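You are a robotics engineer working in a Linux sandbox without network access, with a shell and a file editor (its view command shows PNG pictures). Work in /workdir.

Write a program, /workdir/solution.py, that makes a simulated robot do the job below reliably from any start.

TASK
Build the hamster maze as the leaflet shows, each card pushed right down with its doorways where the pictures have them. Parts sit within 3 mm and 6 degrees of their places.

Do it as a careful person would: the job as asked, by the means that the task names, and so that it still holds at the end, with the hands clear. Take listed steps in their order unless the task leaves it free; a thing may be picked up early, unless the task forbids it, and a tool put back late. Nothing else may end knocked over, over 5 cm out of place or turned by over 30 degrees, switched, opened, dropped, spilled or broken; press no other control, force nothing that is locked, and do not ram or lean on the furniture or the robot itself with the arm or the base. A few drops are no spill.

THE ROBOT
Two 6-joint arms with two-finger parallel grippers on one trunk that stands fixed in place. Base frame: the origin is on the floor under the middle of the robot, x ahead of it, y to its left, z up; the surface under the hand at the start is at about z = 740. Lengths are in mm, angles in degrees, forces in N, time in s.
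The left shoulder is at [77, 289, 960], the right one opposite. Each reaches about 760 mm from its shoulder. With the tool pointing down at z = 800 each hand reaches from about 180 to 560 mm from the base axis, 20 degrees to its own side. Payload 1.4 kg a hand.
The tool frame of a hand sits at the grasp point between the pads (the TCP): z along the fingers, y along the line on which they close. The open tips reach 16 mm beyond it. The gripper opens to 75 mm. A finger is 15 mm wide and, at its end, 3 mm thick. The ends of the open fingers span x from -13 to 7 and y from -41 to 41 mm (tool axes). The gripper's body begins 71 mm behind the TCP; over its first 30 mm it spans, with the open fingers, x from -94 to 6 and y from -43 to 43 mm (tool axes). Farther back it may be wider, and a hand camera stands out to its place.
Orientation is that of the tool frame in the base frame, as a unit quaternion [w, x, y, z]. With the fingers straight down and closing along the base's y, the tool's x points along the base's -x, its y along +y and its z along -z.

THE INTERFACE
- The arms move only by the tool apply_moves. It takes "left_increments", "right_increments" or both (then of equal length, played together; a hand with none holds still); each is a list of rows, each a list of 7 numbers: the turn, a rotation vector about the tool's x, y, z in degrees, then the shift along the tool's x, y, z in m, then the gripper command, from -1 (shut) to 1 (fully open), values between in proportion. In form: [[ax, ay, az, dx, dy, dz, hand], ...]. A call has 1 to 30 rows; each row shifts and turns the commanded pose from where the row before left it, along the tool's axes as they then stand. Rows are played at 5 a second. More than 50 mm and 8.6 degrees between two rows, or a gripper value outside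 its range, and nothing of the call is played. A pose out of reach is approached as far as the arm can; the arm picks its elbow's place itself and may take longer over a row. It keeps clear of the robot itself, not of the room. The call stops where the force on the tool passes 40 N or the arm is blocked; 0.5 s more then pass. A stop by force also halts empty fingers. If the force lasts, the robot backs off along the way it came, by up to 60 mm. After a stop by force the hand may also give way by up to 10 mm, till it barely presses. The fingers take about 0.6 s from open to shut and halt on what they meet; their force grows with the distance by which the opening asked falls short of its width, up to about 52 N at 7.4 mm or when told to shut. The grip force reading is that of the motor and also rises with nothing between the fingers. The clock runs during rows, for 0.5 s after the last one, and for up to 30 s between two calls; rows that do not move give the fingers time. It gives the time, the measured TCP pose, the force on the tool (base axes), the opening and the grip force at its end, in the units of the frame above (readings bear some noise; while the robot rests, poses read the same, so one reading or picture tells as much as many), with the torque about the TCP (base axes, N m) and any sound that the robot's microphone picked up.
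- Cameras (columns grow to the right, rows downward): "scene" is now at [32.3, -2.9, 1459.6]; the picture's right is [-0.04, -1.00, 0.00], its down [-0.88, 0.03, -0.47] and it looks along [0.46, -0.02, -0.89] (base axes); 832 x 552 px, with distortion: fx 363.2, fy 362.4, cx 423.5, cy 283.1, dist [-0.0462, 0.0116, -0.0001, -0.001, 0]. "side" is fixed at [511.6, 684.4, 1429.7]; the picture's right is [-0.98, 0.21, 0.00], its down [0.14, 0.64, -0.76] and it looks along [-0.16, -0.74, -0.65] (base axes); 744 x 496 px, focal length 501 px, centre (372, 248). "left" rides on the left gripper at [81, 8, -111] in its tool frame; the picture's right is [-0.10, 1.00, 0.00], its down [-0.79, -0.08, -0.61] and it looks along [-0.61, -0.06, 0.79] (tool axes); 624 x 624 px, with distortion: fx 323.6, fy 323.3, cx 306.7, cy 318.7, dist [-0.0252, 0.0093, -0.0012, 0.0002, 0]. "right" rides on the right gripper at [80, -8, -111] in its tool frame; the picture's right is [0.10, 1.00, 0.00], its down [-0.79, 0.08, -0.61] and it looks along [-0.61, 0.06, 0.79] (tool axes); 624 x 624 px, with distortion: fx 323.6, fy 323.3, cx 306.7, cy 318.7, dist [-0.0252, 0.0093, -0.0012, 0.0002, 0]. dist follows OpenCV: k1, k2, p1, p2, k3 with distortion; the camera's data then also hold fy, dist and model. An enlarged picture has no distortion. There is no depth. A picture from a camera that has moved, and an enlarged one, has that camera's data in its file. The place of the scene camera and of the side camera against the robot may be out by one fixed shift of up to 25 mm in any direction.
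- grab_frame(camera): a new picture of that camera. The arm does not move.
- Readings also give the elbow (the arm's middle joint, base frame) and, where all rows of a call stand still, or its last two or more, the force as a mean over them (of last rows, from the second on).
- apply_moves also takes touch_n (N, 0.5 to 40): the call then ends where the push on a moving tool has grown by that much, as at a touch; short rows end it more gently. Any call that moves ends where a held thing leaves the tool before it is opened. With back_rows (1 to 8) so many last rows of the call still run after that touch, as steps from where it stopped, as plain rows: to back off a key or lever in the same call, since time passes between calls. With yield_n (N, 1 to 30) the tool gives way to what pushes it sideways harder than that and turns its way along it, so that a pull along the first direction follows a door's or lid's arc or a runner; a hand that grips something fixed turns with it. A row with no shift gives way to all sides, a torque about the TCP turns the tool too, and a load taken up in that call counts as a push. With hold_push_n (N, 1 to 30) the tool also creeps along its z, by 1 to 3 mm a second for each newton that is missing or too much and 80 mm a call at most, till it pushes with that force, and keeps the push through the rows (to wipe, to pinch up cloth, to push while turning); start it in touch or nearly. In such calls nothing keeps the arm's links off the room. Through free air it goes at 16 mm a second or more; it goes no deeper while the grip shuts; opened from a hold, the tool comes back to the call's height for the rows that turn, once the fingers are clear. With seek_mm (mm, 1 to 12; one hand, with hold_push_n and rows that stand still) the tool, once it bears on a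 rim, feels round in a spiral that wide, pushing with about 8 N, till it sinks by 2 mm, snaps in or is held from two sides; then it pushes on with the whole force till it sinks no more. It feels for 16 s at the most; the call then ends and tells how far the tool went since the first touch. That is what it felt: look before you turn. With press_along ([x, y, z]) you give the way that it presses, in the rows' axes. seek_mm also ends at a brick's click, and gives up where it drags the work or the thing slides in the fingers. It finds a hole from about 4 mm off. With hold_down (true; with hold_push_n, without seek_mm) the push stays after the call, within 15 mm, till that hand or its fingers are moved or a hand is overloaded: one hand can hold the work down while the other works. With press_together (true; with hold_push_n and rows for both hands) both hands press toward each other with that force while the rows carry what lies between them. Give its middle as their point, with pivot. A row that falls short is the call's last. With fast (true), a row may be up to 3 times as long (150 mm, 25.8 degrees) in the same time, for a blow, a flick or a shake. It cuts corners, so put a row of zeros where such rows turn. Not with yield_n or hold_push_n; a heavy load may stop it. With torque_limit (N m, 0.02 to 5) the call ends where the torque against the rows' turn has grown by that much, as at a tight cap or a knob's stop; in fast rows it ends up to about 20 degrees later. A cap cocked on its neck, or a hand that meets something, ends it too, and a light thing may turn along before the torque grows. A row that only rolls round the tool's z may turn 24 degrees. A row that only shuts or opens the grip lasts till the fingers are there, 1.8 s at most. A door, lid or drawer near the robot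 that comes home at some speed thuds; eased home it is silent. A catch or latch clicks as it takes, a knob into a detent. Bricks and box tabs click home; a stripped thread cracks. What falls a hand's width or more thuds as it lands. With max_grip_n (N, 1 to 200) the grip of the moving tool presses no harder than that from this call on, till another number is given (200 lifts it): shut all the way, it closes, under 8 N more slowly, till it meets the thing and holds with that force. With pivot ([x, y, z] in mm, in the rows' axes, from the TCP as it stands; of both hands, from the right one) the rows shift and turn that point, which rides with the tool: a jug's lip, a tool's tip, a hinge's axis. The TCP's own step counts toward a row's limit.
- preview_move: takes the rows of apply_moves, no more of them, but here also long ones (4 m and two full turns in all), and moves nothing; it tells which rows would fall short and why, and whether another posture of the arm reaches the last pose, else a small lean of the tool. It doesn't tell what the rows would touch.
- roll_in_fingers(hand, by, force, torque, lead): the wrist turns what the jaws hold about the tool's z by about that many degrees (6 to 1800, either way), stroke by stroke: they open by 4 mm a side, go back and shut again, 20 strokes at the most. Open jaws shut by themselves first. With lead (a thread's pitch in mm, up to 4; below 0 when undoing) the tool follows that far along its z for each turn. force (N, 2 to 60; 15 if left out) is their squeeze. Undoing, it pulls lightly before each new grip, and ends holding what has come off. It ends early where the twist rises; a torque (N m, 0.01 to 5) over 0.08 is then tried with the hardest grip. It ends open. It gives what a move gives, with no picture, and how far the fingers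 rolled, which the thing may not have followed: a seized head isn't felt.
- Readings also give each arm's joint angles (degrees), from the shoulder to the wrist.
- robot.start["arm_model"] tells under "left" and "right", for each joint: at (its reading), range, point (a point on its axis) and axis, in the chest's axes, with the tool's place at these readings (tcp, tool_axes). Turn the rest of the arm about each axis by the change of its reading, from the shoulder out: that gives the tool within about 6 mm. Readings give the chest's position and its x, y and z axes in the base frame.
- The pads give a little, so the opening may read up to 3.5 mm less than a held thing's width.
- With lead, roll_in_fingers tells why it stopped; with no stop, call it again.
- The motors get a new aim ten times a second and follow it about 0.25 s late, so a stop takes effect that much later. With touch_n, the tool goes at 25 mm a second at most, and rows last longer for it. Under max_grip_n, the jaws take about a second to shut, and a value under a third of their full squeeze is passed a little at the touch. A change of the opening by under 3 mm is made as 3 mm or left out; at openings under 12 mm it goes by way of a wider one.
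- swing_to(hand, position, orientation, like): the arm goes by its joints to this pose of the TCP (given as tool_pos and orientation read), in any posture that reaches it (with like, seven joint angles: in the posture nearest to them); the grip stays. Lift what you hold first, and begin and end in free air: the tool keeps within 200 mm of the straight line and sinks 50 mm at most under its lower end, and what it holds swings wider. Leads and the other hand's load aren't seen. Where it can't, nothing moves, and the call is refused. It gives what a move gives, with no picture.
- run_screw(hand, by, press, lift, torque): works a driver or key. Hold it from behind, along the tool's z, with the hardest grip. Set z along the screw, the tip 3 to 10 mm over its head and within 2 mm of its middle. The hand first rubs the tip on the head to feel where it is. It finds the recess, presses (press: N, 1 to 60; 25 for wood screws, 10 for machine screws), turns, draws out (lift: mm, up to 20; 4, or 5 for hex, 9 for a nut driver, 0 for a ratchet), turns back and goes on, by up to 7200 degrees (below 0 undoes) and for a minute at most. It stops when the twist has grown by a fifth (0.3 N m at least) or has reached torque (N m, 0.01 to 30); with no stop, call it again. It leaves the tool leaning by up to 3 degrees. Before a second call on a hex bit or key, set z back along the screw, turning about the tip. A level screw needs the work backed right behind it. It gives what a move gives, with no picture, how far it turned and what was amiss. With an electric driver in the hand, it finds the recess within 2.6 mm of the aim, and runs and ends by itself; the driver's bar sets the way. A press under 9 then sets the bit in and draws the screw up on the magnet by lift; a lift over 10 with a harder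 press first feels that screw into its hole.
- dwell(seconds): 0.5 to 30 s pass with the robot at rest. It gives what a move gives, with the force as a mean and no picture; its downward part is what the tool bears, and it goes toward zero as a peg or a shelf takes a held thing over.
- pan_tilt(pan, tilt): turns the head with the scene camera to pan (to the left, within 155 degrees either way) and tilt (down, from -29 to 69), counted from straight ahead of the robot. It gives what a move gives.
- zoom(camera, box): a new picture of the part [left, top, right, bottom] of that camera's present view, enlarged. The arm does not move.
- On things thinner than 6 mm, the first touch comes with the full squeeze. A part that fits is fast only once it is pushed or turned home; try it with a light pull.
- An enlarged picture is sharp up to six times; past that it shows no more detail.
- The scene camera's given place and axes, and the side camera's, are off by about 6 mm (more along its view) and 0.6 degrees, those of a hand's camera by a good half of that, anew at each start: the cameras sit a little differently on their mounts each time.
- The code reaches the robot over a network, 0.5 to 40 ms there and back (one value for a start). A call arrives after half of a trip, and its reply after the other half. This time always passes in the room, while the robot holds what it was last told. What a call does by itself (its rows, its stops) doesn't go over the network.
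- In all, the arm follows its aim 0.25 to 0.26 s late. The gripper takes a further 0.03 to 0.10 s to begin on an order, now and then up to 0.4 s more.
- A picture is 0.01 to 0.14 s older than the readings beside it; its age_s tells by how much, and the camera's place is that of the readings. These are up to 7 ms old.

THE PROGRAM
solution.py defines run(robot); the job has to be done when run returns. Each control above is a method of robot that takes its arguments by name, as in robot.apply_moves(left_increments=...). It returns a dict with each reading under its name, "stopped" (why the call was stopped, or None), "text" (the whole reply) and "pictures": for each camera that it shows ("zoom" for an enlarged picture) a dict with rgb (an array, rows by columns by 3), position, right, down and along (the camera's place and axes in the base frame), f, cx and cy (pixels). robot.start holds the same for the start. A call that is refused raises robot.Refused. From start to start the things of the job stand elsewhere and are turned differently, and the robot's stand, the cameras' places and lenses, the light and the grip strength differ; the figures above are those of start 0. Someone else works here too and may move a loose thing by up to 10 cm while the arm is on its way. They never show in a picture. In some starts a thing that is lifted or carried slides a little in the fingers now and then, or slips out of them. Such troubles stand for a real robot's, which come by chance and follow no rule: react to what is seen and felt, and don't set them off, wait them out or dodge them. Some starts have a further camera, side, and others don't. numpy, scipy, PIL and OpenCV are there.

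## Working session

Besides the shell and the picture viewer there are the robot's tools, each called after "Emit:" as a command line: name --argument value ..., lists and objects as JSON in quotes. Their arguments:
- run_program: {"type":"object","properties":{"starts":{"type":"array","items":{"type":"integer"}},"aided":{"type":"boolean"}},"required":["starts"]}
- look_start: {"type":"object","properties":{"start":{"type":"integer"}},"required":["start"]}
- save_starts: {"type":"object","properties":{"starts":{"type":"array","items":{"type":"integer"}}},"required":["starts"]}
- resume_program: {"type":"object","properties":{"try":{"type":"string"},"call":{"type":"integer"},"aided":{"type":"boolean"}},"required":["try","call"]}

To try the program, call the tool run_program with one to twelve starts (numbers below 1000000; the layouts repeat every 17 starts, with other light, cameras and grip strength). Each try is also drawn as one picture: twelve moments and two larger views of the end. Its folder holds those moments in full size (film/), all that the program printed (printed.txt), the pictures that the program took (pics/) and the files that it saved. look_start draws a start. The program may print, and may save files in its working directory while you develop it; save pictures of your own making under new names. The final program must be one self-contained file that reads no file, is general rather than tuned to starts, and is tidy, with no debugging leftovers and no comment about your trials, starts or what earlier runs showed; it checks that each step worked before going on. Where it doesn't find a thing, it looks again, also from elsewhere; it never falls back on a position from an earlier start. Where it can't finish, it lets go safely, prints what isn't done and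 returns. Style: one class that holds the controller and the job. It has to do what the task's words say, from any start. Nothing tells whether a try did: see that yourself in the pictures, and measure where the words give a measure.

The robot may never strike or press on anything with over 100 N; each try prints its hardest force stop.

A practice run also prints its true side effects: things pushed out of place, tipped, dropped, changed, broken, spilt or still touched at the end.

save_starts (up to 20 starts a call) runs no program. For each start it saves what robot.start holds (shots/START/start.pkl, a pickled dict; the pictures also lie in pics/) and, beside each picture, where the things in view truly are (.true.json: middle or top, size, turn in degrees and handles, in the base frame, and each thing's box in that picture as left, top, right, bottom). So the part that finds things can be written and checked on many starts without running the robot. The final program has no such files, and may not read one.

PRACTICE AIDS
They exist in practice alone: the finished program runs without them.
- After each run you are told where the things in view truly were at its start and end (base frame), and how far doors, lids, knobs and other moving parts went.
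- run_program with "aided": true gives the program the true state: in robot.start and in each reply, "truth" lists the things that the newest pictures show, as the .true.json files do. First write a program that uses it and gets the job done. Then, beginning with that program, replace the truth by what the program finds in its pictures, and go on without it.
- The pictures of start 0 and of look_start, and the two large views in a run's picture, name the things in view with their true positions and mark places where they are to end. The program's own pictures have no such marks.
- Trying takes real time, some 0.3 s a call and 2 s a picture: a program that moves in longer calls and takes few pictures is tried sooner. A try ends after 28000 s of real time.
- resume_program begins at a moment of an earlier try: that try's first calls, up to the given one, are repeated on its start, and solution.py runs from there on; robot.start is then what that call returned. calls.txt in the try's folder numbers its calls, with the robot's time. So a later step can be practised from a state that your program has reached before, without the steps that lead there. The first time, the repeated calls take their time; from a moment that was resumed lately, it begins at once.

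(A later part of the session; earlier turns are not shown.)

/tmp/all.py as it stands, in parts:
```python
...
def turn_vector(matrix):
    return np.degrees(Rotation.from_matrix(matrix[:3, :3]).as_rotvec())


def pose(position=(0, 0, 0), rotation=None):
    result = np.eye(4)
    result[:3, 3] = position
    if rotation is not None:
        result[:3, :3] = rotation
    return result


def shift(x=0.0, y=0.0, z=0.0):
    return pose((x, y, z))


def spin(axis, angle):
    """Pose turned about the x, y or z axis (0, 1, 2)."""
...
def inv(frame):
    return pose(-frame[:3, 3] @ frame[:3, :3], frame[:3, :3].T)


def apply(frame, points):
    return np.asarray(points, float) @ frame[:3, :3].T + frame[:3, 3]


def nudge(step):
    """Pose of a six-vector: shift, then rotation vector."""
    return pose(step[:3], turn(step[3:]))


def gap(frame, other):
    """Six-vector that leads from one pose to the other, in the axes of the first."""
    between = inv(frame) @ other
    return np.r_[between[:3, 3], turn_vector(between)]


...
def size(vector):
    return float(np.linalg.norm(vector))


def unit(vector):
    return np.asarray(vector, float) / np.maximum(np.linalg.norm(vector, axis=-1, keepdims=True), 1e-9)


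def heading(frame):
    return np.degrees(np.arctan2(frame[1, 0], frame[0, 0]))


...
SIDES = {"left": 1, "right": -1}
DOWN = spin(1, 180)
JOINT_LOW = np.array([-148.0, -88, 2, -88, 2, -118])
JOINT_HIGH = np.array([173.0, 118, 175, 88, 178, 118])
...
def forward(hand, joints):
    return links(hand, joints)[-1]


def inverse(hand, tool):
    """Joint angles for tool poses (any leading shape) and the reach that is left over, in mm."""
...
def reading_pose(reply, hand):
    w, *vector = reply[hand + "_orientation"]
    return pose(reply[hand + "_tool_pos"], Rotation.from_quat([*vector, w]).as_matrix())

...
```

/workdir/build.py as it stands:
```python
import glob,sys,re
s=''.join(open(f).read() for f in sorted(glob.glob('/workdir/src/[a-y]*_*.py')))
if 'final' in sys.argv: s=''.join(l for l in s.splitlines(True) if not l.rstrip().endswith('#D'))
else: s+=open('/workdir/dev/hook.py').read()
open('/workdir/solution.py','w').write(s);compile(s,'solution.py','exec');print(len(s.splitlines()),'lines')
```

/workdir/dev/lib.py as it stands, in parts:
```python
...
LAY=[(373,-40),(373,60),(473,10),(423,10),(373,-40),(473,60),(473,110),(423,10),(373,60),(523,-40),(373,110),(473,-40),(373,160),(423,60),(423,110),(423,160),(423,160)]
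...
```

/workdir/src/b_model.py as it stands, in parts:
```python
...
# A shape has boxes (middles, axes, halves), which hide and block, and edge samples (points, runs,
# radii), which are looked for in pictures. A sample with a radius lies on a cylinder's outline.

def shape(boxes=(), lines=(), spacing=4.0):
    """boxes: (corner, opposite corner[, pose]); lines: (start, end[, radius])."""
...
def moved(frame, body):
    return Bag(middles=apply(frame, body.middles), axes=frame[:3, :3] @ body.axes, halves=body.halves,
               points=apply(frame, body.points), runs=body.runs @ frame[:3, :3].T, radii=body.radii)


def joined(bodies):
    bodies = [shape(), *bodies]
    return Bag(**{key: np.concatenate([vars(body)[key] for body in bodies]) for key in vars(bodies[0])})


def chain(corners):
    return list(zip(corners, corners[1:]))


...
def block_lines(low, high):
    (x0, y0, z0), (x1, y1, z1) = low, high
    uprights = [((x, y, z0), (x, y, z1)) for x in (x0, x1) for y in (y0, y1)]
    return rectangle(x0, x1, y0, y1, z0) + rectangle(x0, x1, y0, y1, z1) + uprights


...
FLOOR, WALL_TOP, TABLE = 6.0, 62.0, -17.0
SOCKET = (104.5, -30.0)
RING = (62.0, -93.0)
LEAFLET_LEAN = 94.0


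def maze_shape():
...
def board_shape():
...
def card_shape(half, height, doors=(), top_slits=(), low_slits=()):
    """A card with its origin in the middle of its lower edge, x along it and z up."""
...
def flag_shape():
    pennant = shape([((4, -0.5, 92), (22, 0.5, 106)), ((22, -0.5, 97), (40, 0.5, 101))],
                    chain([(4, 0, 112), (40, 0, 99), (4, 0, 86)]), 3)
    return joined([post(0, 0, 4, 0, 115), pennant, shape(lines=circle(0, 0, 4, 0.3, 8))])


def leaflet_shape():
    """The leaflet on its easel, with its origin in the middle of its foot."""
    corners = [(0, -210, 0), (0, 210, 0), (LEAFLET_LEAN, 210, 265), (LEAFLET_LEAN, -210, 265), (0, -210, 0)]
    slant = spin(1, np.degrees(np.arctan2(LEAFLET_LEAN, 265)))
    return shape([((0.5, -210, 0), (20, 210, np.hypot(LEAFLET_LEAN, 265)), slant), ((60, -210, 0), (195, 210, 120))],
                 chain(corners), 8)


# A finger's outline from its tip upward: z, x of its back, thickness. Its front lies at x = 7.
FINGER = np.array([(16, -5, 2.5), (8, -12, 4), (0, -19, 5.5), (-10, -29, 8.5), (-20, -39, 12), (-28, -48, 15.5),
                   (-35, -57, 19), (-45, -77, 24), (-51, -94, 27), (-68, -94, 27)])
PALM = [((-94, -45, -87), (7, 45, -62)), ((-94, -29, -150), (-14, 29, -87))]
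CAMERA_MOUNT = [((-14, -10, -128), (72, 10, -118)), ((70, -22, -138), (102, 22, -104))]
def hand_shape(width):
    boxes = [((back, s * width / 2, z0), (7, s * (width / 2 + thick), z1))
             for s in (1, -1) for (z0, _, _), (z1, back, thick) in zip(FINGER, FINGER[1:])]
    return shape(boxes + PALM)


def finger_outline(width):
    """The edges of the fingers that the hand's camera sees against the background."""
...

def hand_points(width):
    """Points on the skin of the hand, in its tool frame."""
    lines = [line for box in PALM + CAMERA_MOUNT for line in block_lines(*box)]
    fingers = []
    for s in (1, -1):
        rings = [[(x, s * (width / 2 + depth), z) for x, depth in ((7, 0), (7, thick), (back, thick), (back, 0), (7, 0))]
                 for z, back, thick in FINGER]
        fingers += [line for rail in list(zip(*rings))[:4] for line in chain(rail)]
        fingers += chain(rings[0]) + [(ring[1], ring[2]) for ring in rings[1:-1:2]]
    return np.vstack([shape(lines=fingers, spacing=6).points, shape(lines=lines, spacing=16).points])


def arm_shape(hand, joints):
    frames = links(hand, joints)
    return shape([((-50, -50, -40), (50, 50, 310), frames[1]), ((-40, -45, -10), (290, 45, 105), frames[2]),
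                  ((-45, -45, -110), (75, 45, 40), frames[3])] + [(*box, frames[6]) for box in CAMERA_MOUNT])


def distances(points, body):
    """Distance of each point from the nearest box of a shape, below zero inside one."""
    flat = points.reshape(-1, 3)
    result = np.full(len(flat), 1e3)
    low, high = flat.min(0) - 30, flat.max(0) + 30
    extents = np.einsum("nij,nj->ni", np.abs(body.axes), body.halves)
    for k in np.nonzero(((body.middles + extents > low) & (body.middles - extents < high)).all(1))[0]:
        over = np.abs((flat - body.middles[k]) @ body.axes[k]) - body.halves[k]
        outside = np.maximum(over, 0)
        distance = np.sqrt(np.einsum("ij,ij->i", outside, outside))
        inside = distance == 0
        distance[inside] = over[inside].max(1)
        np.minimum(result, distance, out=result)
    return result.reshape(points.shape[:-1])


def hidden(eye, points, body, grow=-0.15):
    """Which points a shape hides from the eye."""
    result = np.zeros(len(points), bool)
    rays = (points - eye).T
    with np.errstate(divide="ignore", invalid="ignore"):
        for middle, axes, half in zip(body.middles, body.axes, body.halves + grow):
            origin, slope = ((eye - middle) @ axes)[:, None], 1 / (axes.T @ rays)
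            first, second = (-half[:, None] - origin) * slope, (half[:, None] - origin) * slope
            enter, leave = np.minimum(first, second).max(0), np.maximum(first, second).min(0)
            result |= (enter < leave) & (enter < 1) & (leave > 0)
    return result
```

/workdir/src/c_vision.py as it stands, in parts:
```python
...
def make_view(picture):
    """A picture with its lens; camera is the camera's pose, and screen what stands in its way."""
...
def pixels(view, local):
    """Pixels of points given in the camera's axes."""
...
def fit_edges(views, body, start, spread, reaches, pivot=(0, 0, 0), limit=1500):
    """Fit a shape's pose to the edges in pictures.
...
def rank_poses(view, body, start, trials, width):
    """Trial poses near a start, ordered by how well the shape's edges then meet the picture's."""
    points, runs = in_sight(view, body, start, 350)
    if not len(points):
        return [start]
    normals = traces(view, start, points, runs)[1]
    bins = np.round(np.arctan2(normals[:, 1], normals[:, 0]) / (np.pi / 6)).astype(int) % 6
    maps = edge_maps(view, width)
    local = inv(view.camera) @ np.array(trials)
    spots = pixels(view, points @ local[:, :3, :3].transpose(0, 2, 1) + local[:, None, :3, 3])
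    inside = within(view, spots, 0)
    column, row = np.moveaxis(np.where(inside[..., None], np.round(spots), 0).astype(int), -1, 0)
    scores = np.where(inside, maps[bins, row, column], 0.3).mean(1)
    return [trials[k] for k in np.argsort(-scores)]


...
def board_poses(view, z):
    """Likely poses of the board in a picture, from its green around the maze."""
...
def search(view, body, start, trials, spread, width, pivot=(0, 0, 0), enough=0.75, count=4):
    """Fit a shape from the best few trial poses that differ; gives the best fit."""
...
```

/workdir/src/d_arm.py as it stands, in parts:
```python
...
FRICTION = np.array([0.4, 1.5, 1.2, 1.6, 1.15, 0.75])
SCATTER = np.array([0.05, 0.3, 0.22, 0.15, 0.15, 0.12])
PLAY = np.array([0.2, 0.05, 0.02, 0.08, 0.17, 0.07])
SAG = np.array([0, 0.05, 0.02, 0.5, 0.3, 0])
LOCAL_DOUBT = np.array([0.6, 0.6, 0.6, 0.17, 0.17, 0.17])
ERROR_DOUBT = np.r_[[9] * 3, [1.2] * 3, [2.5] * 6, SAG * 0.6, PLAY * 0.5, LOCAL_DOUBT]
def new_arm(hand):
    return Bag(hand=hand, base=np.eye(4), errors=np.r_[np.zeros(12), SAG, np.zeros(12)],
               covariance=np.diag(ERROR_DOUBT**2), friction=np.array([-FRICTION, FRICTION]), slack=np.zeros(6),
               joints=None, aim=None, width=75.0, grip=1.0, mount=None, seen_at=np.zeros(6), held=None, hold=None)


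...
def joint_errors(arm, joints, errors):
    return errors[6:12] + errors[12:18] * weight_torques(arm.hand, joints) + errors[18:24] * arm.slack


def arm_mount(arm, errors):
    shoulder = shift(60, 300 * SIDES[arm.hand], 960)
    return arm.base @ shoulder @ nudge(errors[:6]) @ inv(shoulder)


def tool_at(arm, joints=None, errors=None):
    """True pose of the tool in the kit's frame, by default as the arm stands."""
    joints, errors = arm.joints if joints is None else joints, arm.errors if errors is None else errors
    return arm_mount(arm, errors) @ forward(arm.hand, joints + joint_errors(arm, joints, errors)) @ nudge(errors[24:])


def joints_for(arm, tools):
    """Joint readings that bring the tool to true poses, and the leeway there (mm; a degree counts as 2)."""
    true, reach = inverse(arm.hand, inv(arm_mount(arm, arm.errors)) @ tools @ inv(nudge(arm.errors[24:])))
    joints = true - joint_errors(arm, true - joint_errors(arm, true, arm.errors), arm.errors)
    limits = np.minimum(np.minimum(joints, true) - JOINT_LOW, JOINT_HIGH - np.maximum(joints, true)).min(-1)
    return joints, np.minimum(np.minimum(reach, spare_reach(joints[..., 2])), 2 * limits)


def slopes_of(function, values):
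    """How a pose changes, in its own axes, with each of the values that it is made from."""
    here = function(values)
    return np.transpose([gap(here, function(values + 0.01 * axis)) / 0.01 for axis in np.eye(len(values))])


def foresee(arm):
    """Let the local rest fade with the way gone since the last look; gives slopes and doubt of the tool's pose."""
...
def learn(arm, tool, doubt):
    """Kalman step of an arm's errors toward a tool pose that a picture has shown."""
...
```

```bash
cd /workdir; python3 - <<'EOF'
p='/workdir/src/b_model.py';s=open(p).read()
i=s.index('def leaflet_shape');j=s.index("# A finger's outline")
s=s[:i]+'''def leaflet_shape():
    """The leaflet on its easel as a stair of boxes, with its origin in the middle of its foot."""
    stair = [((152 * share + 1, -210, 0), (195, 210, 265 * (share + 0.05))) for share in np.arange(0, 1, 0.05)]
    return shape(stair, chain([(0, -210, 1), (0, 210, 1), (152, 210, 265), (152, -210, 265), (0, -210, 1)]), 8)


'''+s[j:]
s=s.replace("LEAFLET_LEAN = 94.0\n","")
i=s.index('def hand_points');j=s.index("def arm_shape")
s=s[:i]+'''def finger_points(width):
    """Points along the edges of the fingers, in the tool's frame."""
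    lines = []
    for s in (1, -1):
        rings = [[(x, s * (width / 2 + depth), z) for x, depth in ((7, 0), (7, thick), (back, thick), (back, 0), (7, 0))]
                 for z, back, thick in FINGER]
        lines += [line for rail in list(zip(*rings))[:4] for line in chain(rail)]
        lines += chain(rings[0]) + [(ring[1], ring[2]) for ring in rings[1:-1:2]]
    return shape(lines=lines, spacing=6).points


def palm_points():
    """Points on the rest of the hand."""
    lines = [line for box in PALM + CAMERA_MOUNT for line in block_lines(*box)]
    lines += [((-94, y, -62), (7, y, -62)) for y in (-22, 0, 22)] + [((7, 0, -62), (7, 0, -118)), ((0, 0, -118), (102, 0, -104))]
    return shape(lines=lines, spacing=14).points


'''+s[j:]
s=s.replace("PALM = [((-94, -45, -87), (7, 45, -62)), ((-94, -29, -150), (-14, 29, -87))]","PALM = [((-94, -45, -87), (7, 45, -62)), ((-88, -32, -205), (-10, 32, -87))]\nPLATFORM = ((-100, -425, 800), (162, 425, 872))")
i=s.index('def distances');j=s.index("def hidden")
s=s[:i]+'''def distances(points, body):
    """Distance of each point from the nearest box of a shape."""
    over = np.abs(np.einsum("...ni,nij->...nj", points[..., None, :] - body.middles, body.axes)) - body.halves
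    return np.linalg.norm(np.maximum(over, 0), axis=-1).min(-1)


def corners_of(body):
    signs = np.array(list(itertools.product((-1, 1), repeat=3)))
    return body.middles[:, None] + np.einsum("nij,nkj->nki", body.axes, signs * body.halves[:, None])


RELIEF_LOW, RELIEF_SIZE = np.array([-620, -800]), (1100, 1650)


def relief_of(body):
    """Height map of a shape over the table, a cell to the mm; keyed by how far it has been widened."""
    heights = np.full(RELIEF_SIZE, TABLE, np.float32)
    for corners in sorted(corners_of(body), key=lambda box: box[:, 2].max()):
        outline = cv2.convexHull(np.round((corners[:, :2] - RELIEF_LOW)[:, ::-1] * 16).astype(np.int32))
        cv2.fillConvexPoly(heights, outline, max(TABLE, corners[:, 2].max()), shift=4)
    return {0: heights}


def headroom(relief, points, wide):
    """How far points lie above all that stands within so many mm of them."""
    if wide not in relief:
        relief[wide] = cv2.dilate(relief[0], cv2.getStructuringElement(cv2.MORPH_ELLIPSE, (2 * wide + 1,) * 2))
    row, column = (np.clip(points[..., k] - RELIEF_LOW[k] + 0.5, 0, RELIEF_SIZE[k] - 1).astype(np.intp) for k in (0, 1))
    return points[..., 2] - relief[wide][row, column]


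def carried(frames, points):
    """Points as each of many poses carries them."""
    return points @ np.swapaxes(frames[..., :3, :3], -1, -2) + frames[..., None, :3, 3]


'''+s[j:]
open(p,'w').write(s)
p='/workdir/src/c_vision.py';s=open(p).read()
s=s.replace("""    local = inv(view.camera) @ np.array(trials)
    spots = pixels(view, points @ local[:, :3, :3].transpose(0, 2, 1) + local[:, None, :3, 3])
""","""    spots = pixels(view, carried(inv(view.camera) @ np.array(trials), points))
""")
open(p,'w').write(s)
EOF
cat > src/e_parts.py <<'EOF'

# ---------------------------------------------------------------- the parts, in the leaflet's order
# A part has its pose, its goal, the turns that leave it looking the same (twins), its feet, the height over
# its goal at which it meets its seat (rim), and the miss along its x and y that the seat takes (slack).

OVER_WALLS = 70.0
FINGERTIP = np.array([1.0, 0, 16])


def grasp_at(tip, lean, width, cost, frame=np.eye(4)):
    """A grasp: the tool's pose in the part's frame, closing along the y of the given frame."""
    return Bag(tool=frame @ pose(tip) @ spin(1, lean) @ DOWN @ pose(-FINGERTIP), width=width, cost=cost)


def top_grasps(height, width, places, depths):
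    return [grasp_at((x, 0, height - depth), lean, width, abs(x) / 30 + (max(depths) - depth) / 6, spin(2, yaw))
            for yaw in (0, 180) for x in places for depth in depths for lean in range(-50, 56, 5)]


def new_part(name, body, start, goal, half, rim, slack, grasps, twins=(0,), squeeze=200):
    feet = np.array([(x * half[0], y * half[1], 0) for x in (-1, 1) for y in (-1, 1)])
    palms = carried(np.array([grasp.tool for grasp in grasps]), palm_points())
    grasps = [grasp for grasp, palm in zip(grasps, palms) if distances(palm, body).min() > 5]
    return Bag(name=name, shape=body, pose=start, goal=goal, feet=feet, rim=rim, slack=np.array(slack), grasps=grasps,
               twins=np.array([spin(2, angle) for angle in twins]), squeeze=squeeze, loose=start is None, done=False)


def kit_parts():
    across, parts = spin(2, -90), []
    for name, y, x, doors in (("blue", 190, -31, (-93, 31, 93)), ("yellow", 252, 31, (-93, -31, 93))):
        parts.append(new_part(name + " card", card_shape(121, 56, doors, top_slits=(-62, 0, 62)), shift(15, y),
                              shift(x, 0, FLOOR) @ across, (121, 2), 56, (1, 2),
                              top_grasps(56, 4, range(-60, 61, 15), (16, 22))))
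    for name, y, seat, doors in (("pink", -232, 62, (-62, 62)), ("white", -284, 0, (0, 62)), ("orange", -180, -62, (-62,))):
        parts.append(new_part(name + " card", card_shape(90, 56, doors, low_slits=(-31, 31)), shift(35, y),
                              shift(0, seat, FLOOR), (90, 2), 56, (1, 2),
                              top_grasps(56, 4, range(-56, 57, 7), (12, 16, 20))))
    for name, x, side in (("green", 75, -1), ("red", 0, 1)):
        parts.append(new_part(name + " gate", card_shape(24, 76), shift(x, -345) @ across,
                              shift(side * 98.5, -side * 93, FLOOR) @ across, (24, 2), 56, (2, 1),
                              top_grasps(76, 4, range(-12, 13, 6), (12, 16))))
    flag_grasps = [grasp_at((0, 0, z), lean, 8, abs(yaw % 180) / 40 + abs(z - 80) / 40, spin(2, yaw))
                   for yaw in (0, 180) for z in (60, 70, 80, 90) for lean in range(-50, 56, 5)]
    parts.append(new_part("flag", flag_shape(), shift(100, 345) @ across, shift(*SOCKET, FLOOR) @ across, (3, 3), 27.5,
                          (1.5, 1.5), flag_grasps))
    return parts


def grasp_costs(arm, relief, frames, grasps, spread, rise):
    """Cost of each grasp on a part at each pose, with the fingers so much wider and room to rise; inf if it fails."""
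    tools = np.asarray(frames)[:, None] @ np.array([grasp.tool for grasp in grasps])
    widths = np.broadcast_to([grasp.width for grasp in grasps], tools.shape[:2])
    costs = np.where(tools[..., 2, 2] < -0.55, 0.0, np.inf)
    live = np.isfinite(costs)
    leeway = np.minimum(joints_for(arm, tools[live])[1], joints_for(arm, shift(z=rise) @ tools[live])[1])
    costs[live] = np.where(leeway > 7, 40 / np.maximum(leeway, 7) + 5 * (1 + tools[live][:, 2, 2]), np.inf)
    for width in np.unique(widths):
        skin = np.vstack([finger_points(width + 2 * spread), palm_points()])
        rows, columns = np.nonzero(np.isfinite(costs) & (widths == width))
        for k in range(0, len(rows), 2000):
            chosen = rows[k:k + 2000], columns[k:k + 2000]
            points = carried(tools[chosen], skin)
            for wide, high, cost in ((1, 1, np.inf), (2, 1.5, 3), (4, 2, 1.2), (7, 2.5, 0.5)):
                costs[chosen] += np.where(headroom(relief, points, wide).min(-1) < high, cost, 0)
    return costs
EOF
cat > src/f_class.py <<'EOF'

# ---------------------------------------------------------------- the job


class MazeBuilder:
    """Moves the arms, looks through the cameras and builds the maze part by part."""

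    class Setback(Exception):
        """A step that did not work."""

    def __init__(self, robot):
        self.robot = robot
        self.arms = [new_arm(hand) for hand in SIDES]
        self.parts = kit_parts()
        self.maze, self.board, self.room = maze_shape(), board_shape(), shape()
        for arm in self.arms:
            arm.joints = arm.aim = inverse(arm.hand, reading_pose(robot.start, arm.hand))[0]
            arm.width = robot.start[arm.hand + "_gripper_width"]
            arm.grip = arm.width / 37.5 - 1

    # ------------------------------------------------------------ moving

    def note(self, arm, reply, path=()):
        """Take in the readings after a path; the joints trail their motors by the gears' play."""
        motors = inverse(arm.hand, reading_pose(reply, arm.hand))[0]
        for joints in [*(motors + step - path[-1] for step in path), motors]:
            arm.joints = np.clip(arm.joints, joints - PLAY, joints + PLAY)
        arm.slack, arm.width = (arm.joints - motors) / PLAY, reply[arm.hand + "_gripper_width"]

    def send(self, arm, aims, **options):
        """Play joint aims as rows; tells whether all of them were played."""
        rows, last = [], forward(arm.hand, arm.aim)
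        for aim in aims:
            aim = np.clip(aim, np.maximum(JOINT_LOW + 1, [-180, -180, 29, -180, -180, -180]), JOINT_HIGH - 1)
            whole = gap(last, forward(arm.hand, aim))
            count = int(max(size(whole[:3]) / 42, size(whole[3:]) / 7.5)) + 1
            for joints in np.linspace(arm.aim, aim, count + 1)[1:]:
                step, last = gap(last, forward(arm.hand, joints)), forward(arm.hand, joints)
                rows.append([*step[3:], *step[:3] / 1000, arm.grip])
            arm.aim = aim
        for k in range(0, len(rows), 30):
            reply = self.robot.apply_moves(**{arm.hand + "_increments": np.array(rows[k:k + 30]).tolist()}, **options)
            if reply["stopped"] or "as far as the arm can" in reply["text"]:
                self.log("SHORT", arm.hand, reply["stopped"], [l for l in reply["text"].split("\n") if " as far" in l])  #D
                return self.catch_up(arm, reply), False
        return reply, True

    def catch_up(self, arm, reply):
        """After a call that ended early, set the arm's aim to where it stands."""
        arm.aim = inverse(arm.hand, reading_pose(reply, arm.hand))[0]
        try:
            return self.robot.swing_to(hand=arm.hand, position=reply[arm.hand + "_tool_pos"],
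                                       orientation=reply[arm.hand + "_orientation"])
        except self.robot.Refused:
            return reply

    def play(self, arm, path, free=True, insist=False, lead=0.0):
        """Follow a path of joint angles, with each aim leading by its joint's friction.

        In free air the friction is learnt anew; to insist is to keep a lead that has not yet moved its joint.
        """
        start = last = arm.joints
        lag = arm.aim - start if insist else np.clip(arm.aim - start, *arm.friction)
        low, high, aims = np.minimum(arm.friction[0], lag), np.maximum(arm.friction[1], lag), []
        for joints in path:
            lag, last = np.clip(lag + 8 * (joints - last), low, high), joints
            aims.append(joints + lag + lead)
        reply, whole = self.send(arm, aims)
        self.note(arm, reply, path)
        self.trace(arm, path, start, free, reply)  #D
        if free and whole:
            run = path[-1] - [start, *path][-min(3, len(path)) - 1]
            for row, sign in enumerate((-1, 1)):
                went = (sign * run > 0.3) & (sign * (arm.joints - start) > 0.25)
                found = sign * np.clip(sign * (arm.aim - arm.joints), 0.2 * FRICTION, 2.5 * FRICTION)
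                arm.friction[row] += 0.6 * went * (found - arm.friction[row])
        return whole

    def set_grip(self, arm, width, **options):
        arm.grip = float(np.clip(width / 37.5 - 1, -1, 1))
        self.note(arm, self.send(arm, [arm.aim] * 3, **options)[0])

    def stroke(self, arm, target, step=5.0, **options):
        """Go straight up or down to a tool pose, along the upright line through it."""
        above = tool_at(arm)[2, 3] - target[2, 3]
        heights = np.linspace(above, 0, int(abs(above) / step) + 2)[1:]
        return self.play(arm, joints_for(arm, np.array([shift(z=z) @ target for z in heights]))[0], **options)

    def scenery(self, without=None):
        return joined([self.maze, self.board, self.room] + [
            moved(part.pose, part.shape) for part in self.parts if part.pose is not None and part is not without])

    def lifted(self, arm, joints, rise):
        """Joint angles that hold the tool higher, drawn toward the shoulder as far as the reach demands."""
        tool = tool_at(arm, joints)
        inward = unit((arm_mount(arm, arm.errors) @ [60, 300 * SIDES[arm.hand], 0, 1] - tool[:, 3])[:2])
        options, leeway = joints_for(arm, np.array([shift(*inward * k, rise) @ tool for k in range(0, 121, 10)]))
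        return options[np.argmax(leeway > 8)] if rise and leeway.max() > 8 else joints - [0, rise / 7, 0, 0, 0, 0]

    def route(self, arm, goal):
        """A path to joint angles that keeps the hand and its load over everything, or the best there is."""
        relief = relief_of(self.scenery(arm.held))
        skin = np.vstack([finger_points(arm.width), palm_points()]
                         + ([apply(arm.hold, arm.held.shape.points[::2])] if arm.held else []))
        routes = []
        for first, second in sorted(itertools.product((0, 30, 70, 120), repeat=2), key=sum):
            stops = [arm.joints, self.lifted(arm, arm.joints, first), self.lifted(arm, goal, second), goal]
            path = [joints for a, b in chain(stops) if size(b - a) > 0.01
                    for joints in np.linspace(a, b, int(size((b - a) * [8, 8, 7, 5, 5, 4]) / 10) + 2)[1:]]
            points = carried(np.array([tool_at(arm, joints) for joints in [arm.joints, *path, goal]]), skin)
            away = np.minimum(*(np.linalg.norm(points - end, axis=-1) for end in (points[0], points[-1])))
            room = np.select([away < 25, away < 50], [headroom(relief, points, wide) for wide in (0, 5)],
                             headroom(relief, points, 12))
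            shortfall = max(0, (np.minimum(14, away / 4) - room)[away > 8].max(initial=0))
            routes.append((shortfall, len(routes), path or [goal]))
            if not shortfall:
                break
        shortfall, _, path = min(routes)
        self.log("route", len(routes), round(shortfall, 1), len(path))  #D
        if shortfall > 10:
            raise self.Setback("there is no free way for the " + arm.hand + " hand")
        return path

    def travel(self, arm, goal):
        for _ in range(3):
            path = self.route(arm, goal)
            if self.play(arm, path[1:-3:2] + path[-3:]):
                return
        raise self.Setback("the " + arm.hand + " arm is blocked")

    def park(self, arm):
        if size(arm.joints - PARKED) > 6:
            self.travel(arm, PARKED)

    def settle(self, arm, target, point, allowed, rounds=5):
        """Bring a point of the tool to where a tool pose has it, by the few joints that pay their scatter.

        allowed is the miss that counts as one: shifts and turns in the axes of the point's frame.
        """
        for _ in range(rounds):
            slopes = slopes_of(lambda joints: tool_at(arm, joints) @ point, arm.joints) / allowed[:, None]
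            miss = gap(tool_at(arm) @ point, target @ point) / allowed
            choices = []
            for used in map(np.array, itertools.product((False, True), repeat=6)):
                step = used * np.linalg.solve((slopes * used).T @ (slopes * used) + 0.01 * np.eye(6), (slopes * used).T @ miss)
                choices.append((size(miss - slopes @ step)**2 + 0.7 * size(slopes * SCATTER * used)**2, tuple(step)))
            cost, step = min(choices)
            if cost > size(miss)**2 - 0.5:
                return
            self.play(arm, [arm.joints + step], insist=True)
EOF
sed -i 's/^LOCAL_DOUBT = /PARKED = np.array([-8.0, -12, 112, 68, 90, -8])\nLOCAL_DOUBT = /' src/d_arm.py
cat > src/g_see.py <<'EOF'

    # ------------------------------------------------------------ seeing

    def picture(self, camera, box=None):
        if box is None:
            return make_view(self.robot.grab_frame(camera=camera)["pictures"][camera])
        return make_view(self.robot.zoom(camera=camera, box=[int(edge) for edge in box])["pictures"]["zoom"])

    def robot_shape(self):
        """The arms, hands and platform in the kit's frame."""
        bodies = [moved(self.arms[0].base, shape([PLATFORM]))]
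        for arm in self.arms:
            true = arm.joints + joint_errors(arm, arm.joints, arm.errors)
            bodies += [moved(arm_mount(arm, arm.errors), arm_shape(arm.hand, true)), moved(tool_at(arm), hand_shape(arm.width))]
        return joined(bodies)

    def find_mount(self, arm):
        """Where the hand's camera sits, from the outline of the open fingers in its pictures."""
        self.set_grip(arm, 75)
        start = self.robot.start
        given = inv(reading_pose(start, arm.hand)) @ make_view(start["pictures"][arm.hand]).camera
        views = [self.picture(arm.hand), make_view(start["pictures"][arm.hand])]
        for view in views:
            view.camera = np.eye(4)
        outline = moved(inv(given), finger_outline(arm.width))
        fit = max((fit_edges(views, outline, shift(z=depth), [2, 2, 5, 0.3, 0.3, 0.3], [14, 10, 7, 5, 3, 2, 2])
                   for depth in (0, -6, 6)), key=lambda fit: fit.share + 0.05 * (fit.pose[2, 3] == fit.step[2]))
        self.log("mount", arm.hand, fit.share, fit.step)  #D
        arm.mount = given @ inv(fit.pose)

    def find_kit(self):
        """Find the board and the leaflet with the head's camera."""
        for arm in self.arms:
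            arm.base = np.eye(4)
        kit = joined([self.maze, self.board] + [moved(part.pose, part.shape) for part in self.parts if not part.loose])
        for pan, tilt in ((3, 58), (20, 52), (-15, 52), (3, 68), (45, 50), (-45, 50)):
            self.robot.pan_tilt(pan=pan, tilt=tilt)
            self.robot.dwell(seconds=0.5)
            view = self.picture("scene")
            view.screen = self.robot_shape()
            fit = max((fit_edges([view], kit, shift(z=z) @ start, [20, 20, 15, 1, 1, 2], [12, 8, 6, 4, 3, 2, 2])
                       for z in (0, 15) for start in board_poses(view, 757)), key=lambda fit: fit.share)
            self.log("kit", fit.share, fit.pose[:3, 3], turn_vector(fit.pose))  #D
            if fit.share > 0.6 and fit.count > 300:
                break
        else:
            raise self.Setback("the kit is not to be seen")
        level = pose(fit.pose[:3, 3]) @ spin(2, heading(fit.pose))
        for arm in self.arms:
            arm.base = inv(level)
        self.head_error = level @ inv(fit.pose)
        view.camera, view.screen = inv(fit.pose) @ view.camera, joined([self.robot_shape(), kit])
        trials = [shift(x, y, TABLE) @ spin(2, angle)
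                  for x in range(150, 300, 8) for y in range(-200, 201, 8) for angle in range(-18, 19, 3)]
        leaflet = search(view, leaflet_shape(), shift(200, 0, TABLE), trials, np.array([8, 8, 0.3, 0.1, 0.1, 2]), 4, enough=0.85)
        self.log("leaflet", leaflet.share, leaflet.pose[:3, 3], heading(leaflet.pose))  #D
        stands = [leaflet.pose] if leaflet.share > 0.55 else [shift(165, y, TABLE) for y in (-200, 200)]
        self.room = joined([moved(frame, leaflet_shape()) for frame in stands] + [moved(inv(level), shape([PLATFORM]))])
        self.room = Bag(**{**vars(shape()), **{key: vars(self.room)[key] for key in ("middles", "axes", "halves")}})

    def look(self, arm, free=True):
        """A picture from a hand, with the camera's place corrected by the kit's edges; the arm's model learns from it."""
        doubt = np.sqrt(np.diag(foresee(arm)))
        tool, view = tool_at(arm), self.picture(arm.hand)
        view.camera = tool @ arm.mount
        kit = self.landmarks(arm)
        view.screen = moved(tool, joined([hand_shape(arm.width)] + ([moved(arm.hold, arm.held.shape)] if arm.held else [])))
        spread = np.repeat([2 + 2 * doubt[:3].max(), 0.6 + 2 * doubt[3:].max()], 3)
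        fit = None
        if doubt[3:].max() < 0.8:
            fit = fit_edges([view], kit, np.eye(4), spread, [10, 6, 4, 3, 2, 2], tool[:3, 3])
        if fit is None or fit.share < 0.6:
            span = np.clip(3 * doubt[3:].max(), 2.5, 8)
            eye, turns = view.camera, np.linspace(-span, span, 13)
            trials = [eye @ nudge(np.array([0, 0, 0, *angles])) @ inv(eye)
                      for angles in itertools.product(turns, turns, turns[::2])]
            fits = [search(view, kit, np.eye(4), trials, np.maximum(spread, [8, 8, 8, 2, 2, 2]), 5, tool[:3, 3], 0.65, 6), fit]
            fit = max((fit for fit in fits if fit), key=lambda fit: fit.share)
        view.sure = fit.share > 0.5 and fit.count > 80
        found = inv(fit.pose) @ tool
        self.log("look", arm.hand, round(fit.share, 2), int(fit.count), gap(tool, found), fit.doubt[[0, 1, 2, 5]])  #D
        if view.sure:
            learn(arm, found, np.repeat([0.1 + 2 * fit.doubt[:3].max(), 0.03 + 2 * fit.doubt[3:].max()], 3))
            view.camera, view.screen = found @ arm.mount, moved(inv(fit.pose), view.screen)
        view.tool = view.camera @ inv(arm.mount)
        self.keep(arm, view)  #D
        return view

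    def landmarks(self, arm):
        """What a hand's camera steers by: all that stands still, with the edges of what stands exactly."""
        exact = [self.maze, self.board] + [moved(part.pose, part.shape) for part in self.parts
                                           if not part.loose and not part.done and part is not arm.held]
        whole = self.scenery(arm.held)
        return Bag(**{**vars(joined(exact)), **{key: vars(whole)[key] for key in ("middles", "axes", "halves")}})

    def fit_part(self, arm, view, part, start, spread, reaches=(6, 4, 3, 2, 2)):
        view.screen = joined([moved(view.tool, hand_shape(arm.width)), self.scenery(part)])
        return fit_edges([view], part.shape, start, spread, reaches, corners_of(part.shape).mean((0, 1)))
EOF
cat > src/h_job.py <<'EOF'

    # ------------------------------------------------------------ handling

    def plan(self, part):
        """The best hand and grasp that take a part from where it is to its goal."""
        relief, best = relief_of(self.scenery(part)), []
        for arm in self.arms:
            picks = grasp_costs(arm, relief, part.pose @ part.twins, part.grasps, 4, 35)
            places = grasp_costs(arm, relief, part.goal @ part.twins, part.grasps, 1.5, OVER_WALLS)
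            costs = picks.min(0) + places.min(0) + [grasp.cost for grasp in part.grasps]
            k = costs.argmin()
            best.append(Bag(cost=costs[k], arm=arm, grasp=part.grasps[k], twin=part.twins[picks[:, k].argmin()],
                            goal=part.goal @ part.twins[places[:, k].argmin()]))
        self.log("plan", part.name, [(round(b.cost, 1), b.grasp.tool[:3, 3], b.grasp.tool[:3, 2]) for b in best])  #D
        return min(best, key=lambda move: move.cost)

    def pick(self, part, move):
        arm, grasp = move.arm, move.grasp
        self.park(self.arms[arm is self.arms[0]])
        part.pose = part.pose @ move.twin
        self.set_grip(arm, grasp.width + 20)
        target = part.pose @ grasp.tool
        self.travel(arm, joints_for(arm, shift(z=45) @ target)[0])
        self.look(arm)
        self.stroke(arm, shift(z=28) @ target)
        view = self.look(arm)
        fit = self.fit_part(arm, view, part, part.pose, [1, 0.5, 0.2, 2, 0.1, 0.2])
        self.log("standing", round(fit.share, 2), int(fit.count), fit.step, fit.doubt)  #D
        self.settle(arm, shift(z=28) @ target, pose(FINGERTIP), np.array([2, 1, 4, 1.5, 2, 1]))
        self.stroke(arm, target)
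        self.look(arm)
        self.settle(arm, target, pose(FINGERTIP), np.array([1.5, 0.7, 1.5, 1, 2, 0.7]))
        self.set_grip(arm, 0, max_grip_n=part.squeeze)
        self.log("width", arm.width)  #D
        view = self.look(arm)
        fit = self.fit_part(arm, view, part, part.pose, [1, 0.5, 0.2, 2, 0.1, 0.5])
        self.log("gripped", round(fit.share, 2), int(fit.count), fit.step, gap(grasp.tool, inv(fit.pose) @ view.tool))  #D
        miss = gap(grasp.tool, inv(fit.pose) @ view.tool) * [1, 0, 1, 0, 1, 0]
        arm.held, arm.hold = part, inv(grasp.tool @ nudge(miss))
        self.stroke(arm, shift(z=35) @ tool_at(arm), free=False)
        self.watch(arm)

    def watch(self, arm):
        """Look at the kit and at the part in the hand; gives the part's pose."""
        view, part = self.look(arm), arm.held
        fit = self.fit_part(arm, view, part, view.tool @ arm.hold, [0.5, 0.3, 0.5, 0.5, 0.3, 0.3])
        self.log("held", round(fit.share, 2), int(fit.count), fit.step, fit.doubt)  #D
        return view.tool @ arm.hold

    def misses(self, part, frame, goal):
        """How far each foot is from its goal, in the goal's axes."""
        return apply(inv(goal) @ frame, part.feet) - part.feet

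    def insert(self, arm, part, goal):
        def at(height):
            return shift(z=height) @ goal @ inv(arm.hold)
        self.travel(arm, joints_for(arm, at(OVER_WALLS + 6))[0])
        self.watch(arm)
        allowed = np.array([*part.slack * 0.45, 3, 1, 0.7, np.degrees(0.45 * part.slack[1] / part.feet[:, 0].max())])
        self.stroke(arm, at(part.rim + 8), 3)
        for attempt in range(12):
            for _ in range(3):
                miss = self.misses(part, self.watch(arm), goal)
                self.log("hover", miss[[0, 3]].ravel())  #D
                if (np.abs(miss[:, :2]) < 0.7 * part.slack).all():
                    break
                self.settle(arm, at(part.rim + 5), arm.hold, allowed)
            height = miss[:, 2].mean()
            while True:
                wanted = max(min(height, part.rim) - 12, -6)
                self.stroke(arm, at(wanted), 3, free=False)
                miss = self.misses(part, tool_at(arm) @ arm.hold, goal)
                self.log("down", round(wanted, 1), miss[[0, 3]].ravel())  #D
                height = miss[:, 2].mean()
                if height > wanted + 5 or height < 1:
                    break
            miss = self.misses(part, self.watch(arm), goal)
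            self.log("stuck?", miss[[0, 3]].ravel())  #D
            if miss[:, 2].mean() < 1.5:
                break
            self.stroke(arm, at(part.rim + 14), 4, free=False)
            self.stroke(arm, at(part.rim + 6), 3)
        self.log("ATTEMPTS", part.name, attempt + 1)  #D
        self.play(arm, [arm.joints], free=False)
        self.set_grip(arm, arm.width + 8)
        part.pose, part.done, arm.held = goal, True, None
        self.stroke(arm, shift(z=45) @ tool_at(arm), free=False)
        view = self.look(arm)
        fit = self.fit_part(arm, view, part, goal, [1, 1, 2, 2, 1, 1])
        self.log("placed", round(fit.share, 2), int(fit.count), fit.step, fit.doubt)  #D

    def build(self):
        for arm in self.arms:
            self.play(arm, list(np.linspace(arm.joints, PARKED, 14)[1:]))
            self.find_mount(arm)
        self.find_kit()
        for arm in self.arms:
            self.look(arm)
        for part in self.parts:
            move = self.plan(part)
            if move.cost == np.inf:
                continue
            self.pick(part, move)
            self.insert(move.arm, part, move.goal)
        for arm in self.arms:
            self.park(arm)
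EOF
cat > src/y_run.py <<'EOF'


def run(robot):
    MazeBuilder(robot).build()
EOF
cat > dev/hook.py <<'EOF'

import pickle,time,traceback,os
np.set_printoptions(precision=2,suppress=True,linewidth=220)
_K=[];_T=[];_t0=time.time()
def _log(self,*a): print('%4d'%getattr(self,'_n',0),*[round(float(x),2) if isinstance(x,(float,np.floating)) else x for x in a],flush=True)
def _keep(self,arm,view):
    _K.append(dict(n=self._n,pic=self._p,hand=arm.hand,camera=view.camera,tool=view.tool,width=arm.width,held=arm.held and self.parts.index(arm.held) if False else next((i for i,p in enumerate(self.parts) if p is arm.held),None),hold=arm.hold,poses=[p.pose for p in self.parts],joints=arm.joints,errors=arm.errors,mount=arm.mount))
def _trace(self,arm,path,start,free,reply):
    _T.append(dict(n=self._n,hand=arm.hand,start=start,goal=path[-1],steps=len(path),end=arm.joints,aim=arm.aim,free=free,friction=arm.friction.copy(),F=reply[arm.hand+'_force']))
MazeBuilder.log=_log;MazeBuilder.keep=_keep;MazeBuilder.trace=_trace
class _Spy:
    def __init__(s,robot): s.r=robot;s.start=robot.start;s.Refused=robot.Refused;MazeBuilder._n=0;MazeBuilder._p=0
    def __getattr__(s,name):
        def call(**kw):
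            r=getattr(s.r,name)(**kw);MazeBuilder._n+=1
            if r['pictures']: MazeBuilder._p+=1
            snd=[l for l in r['text'].split('\n') if 'sound' in l or 'microphone' in l or 'left the' in l]
            if snd: print('SOUND',MazeBuilder._n,snd)
            return r
        return call
_run=run
def run(robot):
    try: _run(_Spy(robot))
    except Exception: traceback.print_exc(file=__import__('sys').stdout)
    finally: pickle.dump((_K,_T),open('log.pkl','wb'));print('real',round(time.time()-_t0));print('\n'*0)
EOF
python3 build.py; cd dev; cat > t15.py <<'EOF'
from lib import *
exec(open('hook.py').read().split('class _Spy')[0])
print(forward('left',PARKED),forward('right',PARKED)[:3,3])
class R: start=pickle.load(open('../shots/3/start.pkl','rb'))
for s in(0,7,2,9,12,6):
    t=time.time();b=MazeBuilder(R);print('layout',s,time.time()-t)
    for a in b.arms: a.base=inv(shift(*LAY[s],757))
    b.room=joined([moved(shift(200,0,TABLE),leaflet_shape()),moved(a.base,shape([PLATFORM]))])
    for p in b.parts:
        m=b.plan(p);p.pose=p.goal
    print(time.time()-t)
EOF
python3 t15.py | sed 's/array//g; s/np.float64//g'
```

```text
1116 lines
[[ -0.98  -0.     0.21 281.12]
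 [  0.     1.     0.03 337.26]
 [ -0.21   0.03  -0.98 990.67]
 [  0.     0.     0.     1.  ]] [ 281.12 -337.26  990.67]
layout 0 0.740018367767334
   0 plan blue card [((1.3), ([-3.18,  0.  , 49.71]), ([ 0.26,  0.  , -0.97])), ((inf), ([-71.61,   0.  ,  51.05]), ([ 0.77,  0.  , -0.64]))]
   0 plan yellow card [((1.7), ([-3.18,  0.  , 49.71]), ([ 0.26,  0.  , -0.97])), ((inf), ([-71.61,   0.  ,  51.05]), ([ 0.77,  0.  , -0.64]))]
   0 plan pink card [((inf), ([-67.61,   0.  ,  55.05]), ([ 0.77,  0.  , -0.64])), ((1.3), ([-3.18,  0.  , 51.71]), ([ 0.26,  0.  , -0.97]))]
   0 plan white card [((inf), ([-67.61,   0.  ,  55.05]), ([ 0.77,  0.  , -0.64])), ((1.2), ([-1.79,  0.  , 51.93]), ([ 0.17,  0.  , -0.98]))]
   0 plan orange card [((inf), ([-67.61,   0.  ,  55.05]), ([ 0.77,  0.  , -0.64])), ((1.1), ([-1.79,  0.  , 51.93]), ([ 0.17,  0.  , -0.98]))]
   0 plan green gate [((inf), ([-23.61,   0.  ,  75.05]), ([ 0.77,  0.  , -0.64])), ((2.1), ([ 1.79, -0.  , 75.93]), ([-0.17,  0.  , -0.98]))]
   0 plan red gate [((inf), ([-23.61,   0.  ,  75.05]), ([ 0.77,  0.  , -0.64])), ((2.1), ([ 3.76,  0.  , 75.58]), ([-0.17,  0.  , -0.98]))]
   0 plan flag [((5.6), ([-9.52,  0.  , 92.9 ]), ([ 0.64,  0.  , -0.77])), ((inf), ([-11.61,   0.  ,  71.05]), ([ 0.77,  0.  , -0.64]))]
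2.0574021339416504
layout 7 0.7849636077880859
   0 plan blue card [((1.4), ([-3.18,  0.  , 49.71]), ([ 0.26,  0.  , -0.97])), ((inf), ([-71.61,   0.  ,  51.05]), ([ 0.77,  0.  , -0.64]))]
   0 plan yellow card [((1.9), ([-4.53,  0.  , 49.38]), ([ 0.34,  0.  , -0.94])), ((inf), ([-71.61,   0.  ,  51.05]), ([ 0.77,  0.  , -0.64]))]
   0 plan pink card [((inf), ([-67.61,   0.  ,  55.05]), ([ 0.77,  0.  , -0.64])), ((2.4), ([-5.86,  0.  , 50.92]), ([ 0.42,  0.  , -0.91]))]
   0 plan white card [((inf), ([-67.61,   0.  ,  55.05]), ([ 0.77,  0.  , -0.64])), ((1.6), ([-4.53,  0.  , 51.38]), ([ 0.34,  0.  , -0.94]))]
   0 plan orange card [((6.6), ([-59.61,   0.  ,  48.02]), ([ 0.71,  0.  , -0.71])), ((1.3), ([-3.18,  0.  , 51.71]), ([ 0.26,  0.  , -0.97]))]
   0 plan green gate [((inf), ([-23.61,   0.  ,  75.05]), ([ 0.77,  0.  , -0.64])), ((3.0), ([ 3.18, -0.  , 75.71]), ([-0.26,  0.  , -0.97]))]
   0 plan red gate [((inf), ([-23.61,   0.  ,  75.05]), ([ 0.77,  0.  , -0.64])), ((2.7), ([ 3.76,  0.  , 75.58]), ([-0.17,  0.  , -0.98]))]
   0 plan flag [((inf), ([-11.61,   0.  ,  71.05]), ([ 0.77,  0.  , -0.64])), ((inf), ([-11.61,   0.  ,  71.05]), ([ 0.77,  0.  , -0.64]))]
2.0229456424713135
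layout 2 0.6946299076080322
   0 plan blue card [((1.7), ([-4.53,  0.  , 49.38]), ([ 0.34,  0.  , -0.94])), ((inf), ([-71.61,   0.  ,  51.05]), ([ 0.77,  0.  , -0.64]))]
   0 plan yellow card [((3.2), ([-7.13,  0.  , 48.36]), ([ 0.5 ,  0.  , -0.87])), ((inf), ([-71.61,   0.  ,  51.05]), ([ 0.77,  0.  , -0.64]))]
   0 plan pink card [((inf), ([-67.61,   0.  ,  55.05]), ([ 0.77,  0.  , -0.64])), ((3.2), ([-8.36,  0.  , 49.68]), ([ 0.57,  0.  , -0.82]))]
   0 plan white card [((inf), ([-67.61,   0.  ,  55.05]), ([ 0.77,  0.  , -0.64])), ((2.2), ([-5.86,  0.  , 50.92]), ([ 0.42,  0.  , -0.91]))]
   0 plan orange card [((8.5), ([-60.61,   0.  ,  47.05]), ([ 0.77,  0.  , -0.64])), ((1.7), ([-4.53,  0.  , 51.38]), ([ 0.34,  0.  , -0.94]))]
   0 plan green gate [((inf), ([-23.61,   0.  ,  75.05]), ([ 0.77,  0.  , -0.64])), ((6.4), ([ 4.53, -0.  , 79.38]), ([-0.34,  0.  , -0.94]))]
   0 plan red gate [((inf), ([-23.61,   0.  ,  75.05]), ([ 0.77,  0.  , -0.64])), ((8.1), ([ 5.05,  0.  , 75.61]), ([-0.64,  0.  , -0.77]))]
   0 plan flag [((inf), ([-11.61,   0.  ,  71.05]), ([ 0.77,  0.  , -0.64])), ((inf), ([-11.61,   0.  ,  71.05]), ([ 0.77,  0.  , -0.64]))]
1.7019975185394287
layout 9 0.6936194896697998
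   0 plan blue card [((3.6), ([-8.36,  0.  , 47.68]), ([ 0.57,  0.  , -0.82])), ((inf), ([-71.61,   0.  ,  51.05]), ([ 0.77,  0.  , -0.64]))]
   0 plan yellow card [((7.3), ([-41.61,   0.  ,  45.05]), ([ 0.77,  0.  , -0.64])), ((inf), ([-71.61,   0.  ,  51.05]), ([ 0.77,  0.  , -0.64]))]
   0 plan pink card [((inf), ([-67.61,   0.  ,  55.05]), ([ 0.77,  0.  , -0.64])), ((3.2), ([-8.36,  0.  , 49.68]), ([ 0.57,  0.  , -0.82]))]
   0 plan white card [((inf), ([-67.61,   0.  ,  55.05]), ([ 0.77,  0.  , -0.64])), ((2.4), ([-7.13,  0.  , 50.36]), ([ 0.5 ,  0.  , -0.87]))]
   0 plan orange card [((inf), ([-67.61,   0.  ,  55.05]), ([ 0.77,  0.  , -0.64])), ((2.0), ([-5.86,  0.  , 50.92]), ([ 0.42,  0.  , -0.91]))]
   0 plan green gate [((inf), ([-23.61,   0.  ,  75.05]), ([ 0.77,  0.  , -0.64])), ((inf), ([-23.61,   0.  ,  75.05]), ([ 0.77,  0.  , -0.64]))]
   0 plan red gate [((inf), ([-23.61,   0.  ,  75.05]), ([ 0.77,  0.  , -0.64])), ((inf), ([-23.61,   0.  ,  75.05]), ([ 0.77,  0.  , -0.64]))]
   0 plan flag [((inf), ([-11.61,   0.  ,  71.05]), ([ 0.77,  0.  , -0.64])), ((inf), ([-11.61,   0.  ,  71.05]), ([ 0.77,  0.  , -0.64]))]
1.5677859783172607
layout 12 0.6821472644805908
   0 plan blue card [((1.1), ([-0.4 ,  0.  , 50.03]), ([ 0.09,  0.  , -1.  ])), ((inf), ([-71.61,   0.  ,  51.05]), ([ 0.77,  0.  , -0.64]))]
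   0 plan yellow card [((1.2), ([-1.79,  0.  , 49.93]), ([ 0.17,  0.  , -0.98])), ((inf), ([-71.61,   0.  ,  51.05]), ([ 0.77,  0.  , -0.64]))]
   0 plan pink card [((2.0), ([-4.53,  0.  , 51.38]), ([ 0.34,  0.  , -0.94])), ((inf), ([-67.61,   0.  ,  55.05]), ([ 0.77,  0.  , -0.64]))]
   0 plan white card [((3.3), ([-7.13,  0.  , 50.36]), ([ 0.5 ,  0.  , -0.87])), ((4.8), ([-2.52,  0.  , 48.9 ]), ([ 0.64,  0.  , -0.77]))]
   0 plan orange card [((1.5), ([-3.18,  0.  , 51.71]), ([ 0.26,  0.  , -0.97])), ((2.3), ([-5.86,  0.  , 50.92]), ([ 0.42,  0.  , -0.91]))]
   0 plan green gate [((8.1), ([-10.61,   0.  ,  76.02]), ([ 0.71,  0.  , -0.71])), ((4.7), ([ 9.52, -0.  , 76.9 ]), ([-0.64,  0.  , -0.77]))]
   0 plan red gate [((4.3), ([-9.52,  0.  , 76.9 ]), ([ 0.64,  0.  , -0.77])), ((4.7), ([ 9.52, -0.  , 76.9 ]), ([-0.64,  0.  , -0.77]))]
   0 plan flag [((3.6), ([ 0.4 , -0.  , 86.03]), ([-0.09,  0.  , -1.  ])), ((inf), ([-11.61,   0.  ,  71.05]), ([ 0.77,  0.  , -0.64]))]
1.8455393314361572
layout 6 0.6609327793121338
   0 plan blue card [((1.4), ([-1.79,  0.  , 49.93]), ([ 0.17,  0.  , -0.98])), ((inf), ([-71.61,   0.  ,  51.05]), ([ 0.77,  0.  , -0.64]))]
   0 plan yellow card [((2.0), ([-4.53,  0.  , 49.38]), ([ 0.34,  0.  , -0.94])), ((inf), ([-71.61,   0.  ,  51.05]), ([ 0.77,  0.  , -0.64]))]
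   0 plan pink card [((5.8), ([-58.52,   0.  ,  48.9 ]), ([ 0.64,  0.  , -0.77])), ((8.1), ([-60.61,   0.  ,  47.05]), ([ 0.77,  0.  , -0.64]))]
   0 plan white card [((9.2), ([-60.61,   0.  ,  47.05]), ([ 0.77,  0.  , -0.64])), ((5.0), ([-2.52,  0.  , 48.9 ]), ([ 0.64,  0.  , -0.77]))]
   0 plan orange card [((3.7), ([-8.36,  0.  , 49.68]), ([ 0.57,  0.  , -0.82])), ((2.9), ([-7.13,  0.  , 50.36]), ([ 0.5 ,  0.  , -0.87]))]
   0 plan green gate [((inf), ([-23.61,   0.  ,  75.05]), ([ 0.77,  0.  , -0.64])), ((6.4), ([ 9.52, -0.  , 76.9 ]), ([-0.64,  0.  , -0.77]))]
   0 plan red gate [((inf), ([-23.61,   0.  ,  75.05]), ([ 0.77,  0.  , -0.64])), ((8.1), ([24.02,  0.  , 74.61]), ([-0.71,  0.  , -0.71]))]
   0 plan flag [((inf), ([-11.61,   0.  ,  71.05]), ([ 0.77,  0.  , -0.64])), ((inf), ([-11.61,   0.  ,  71.05]), ([ 0.77,  0.  , -0.64]))]
1.6537251472473145
```

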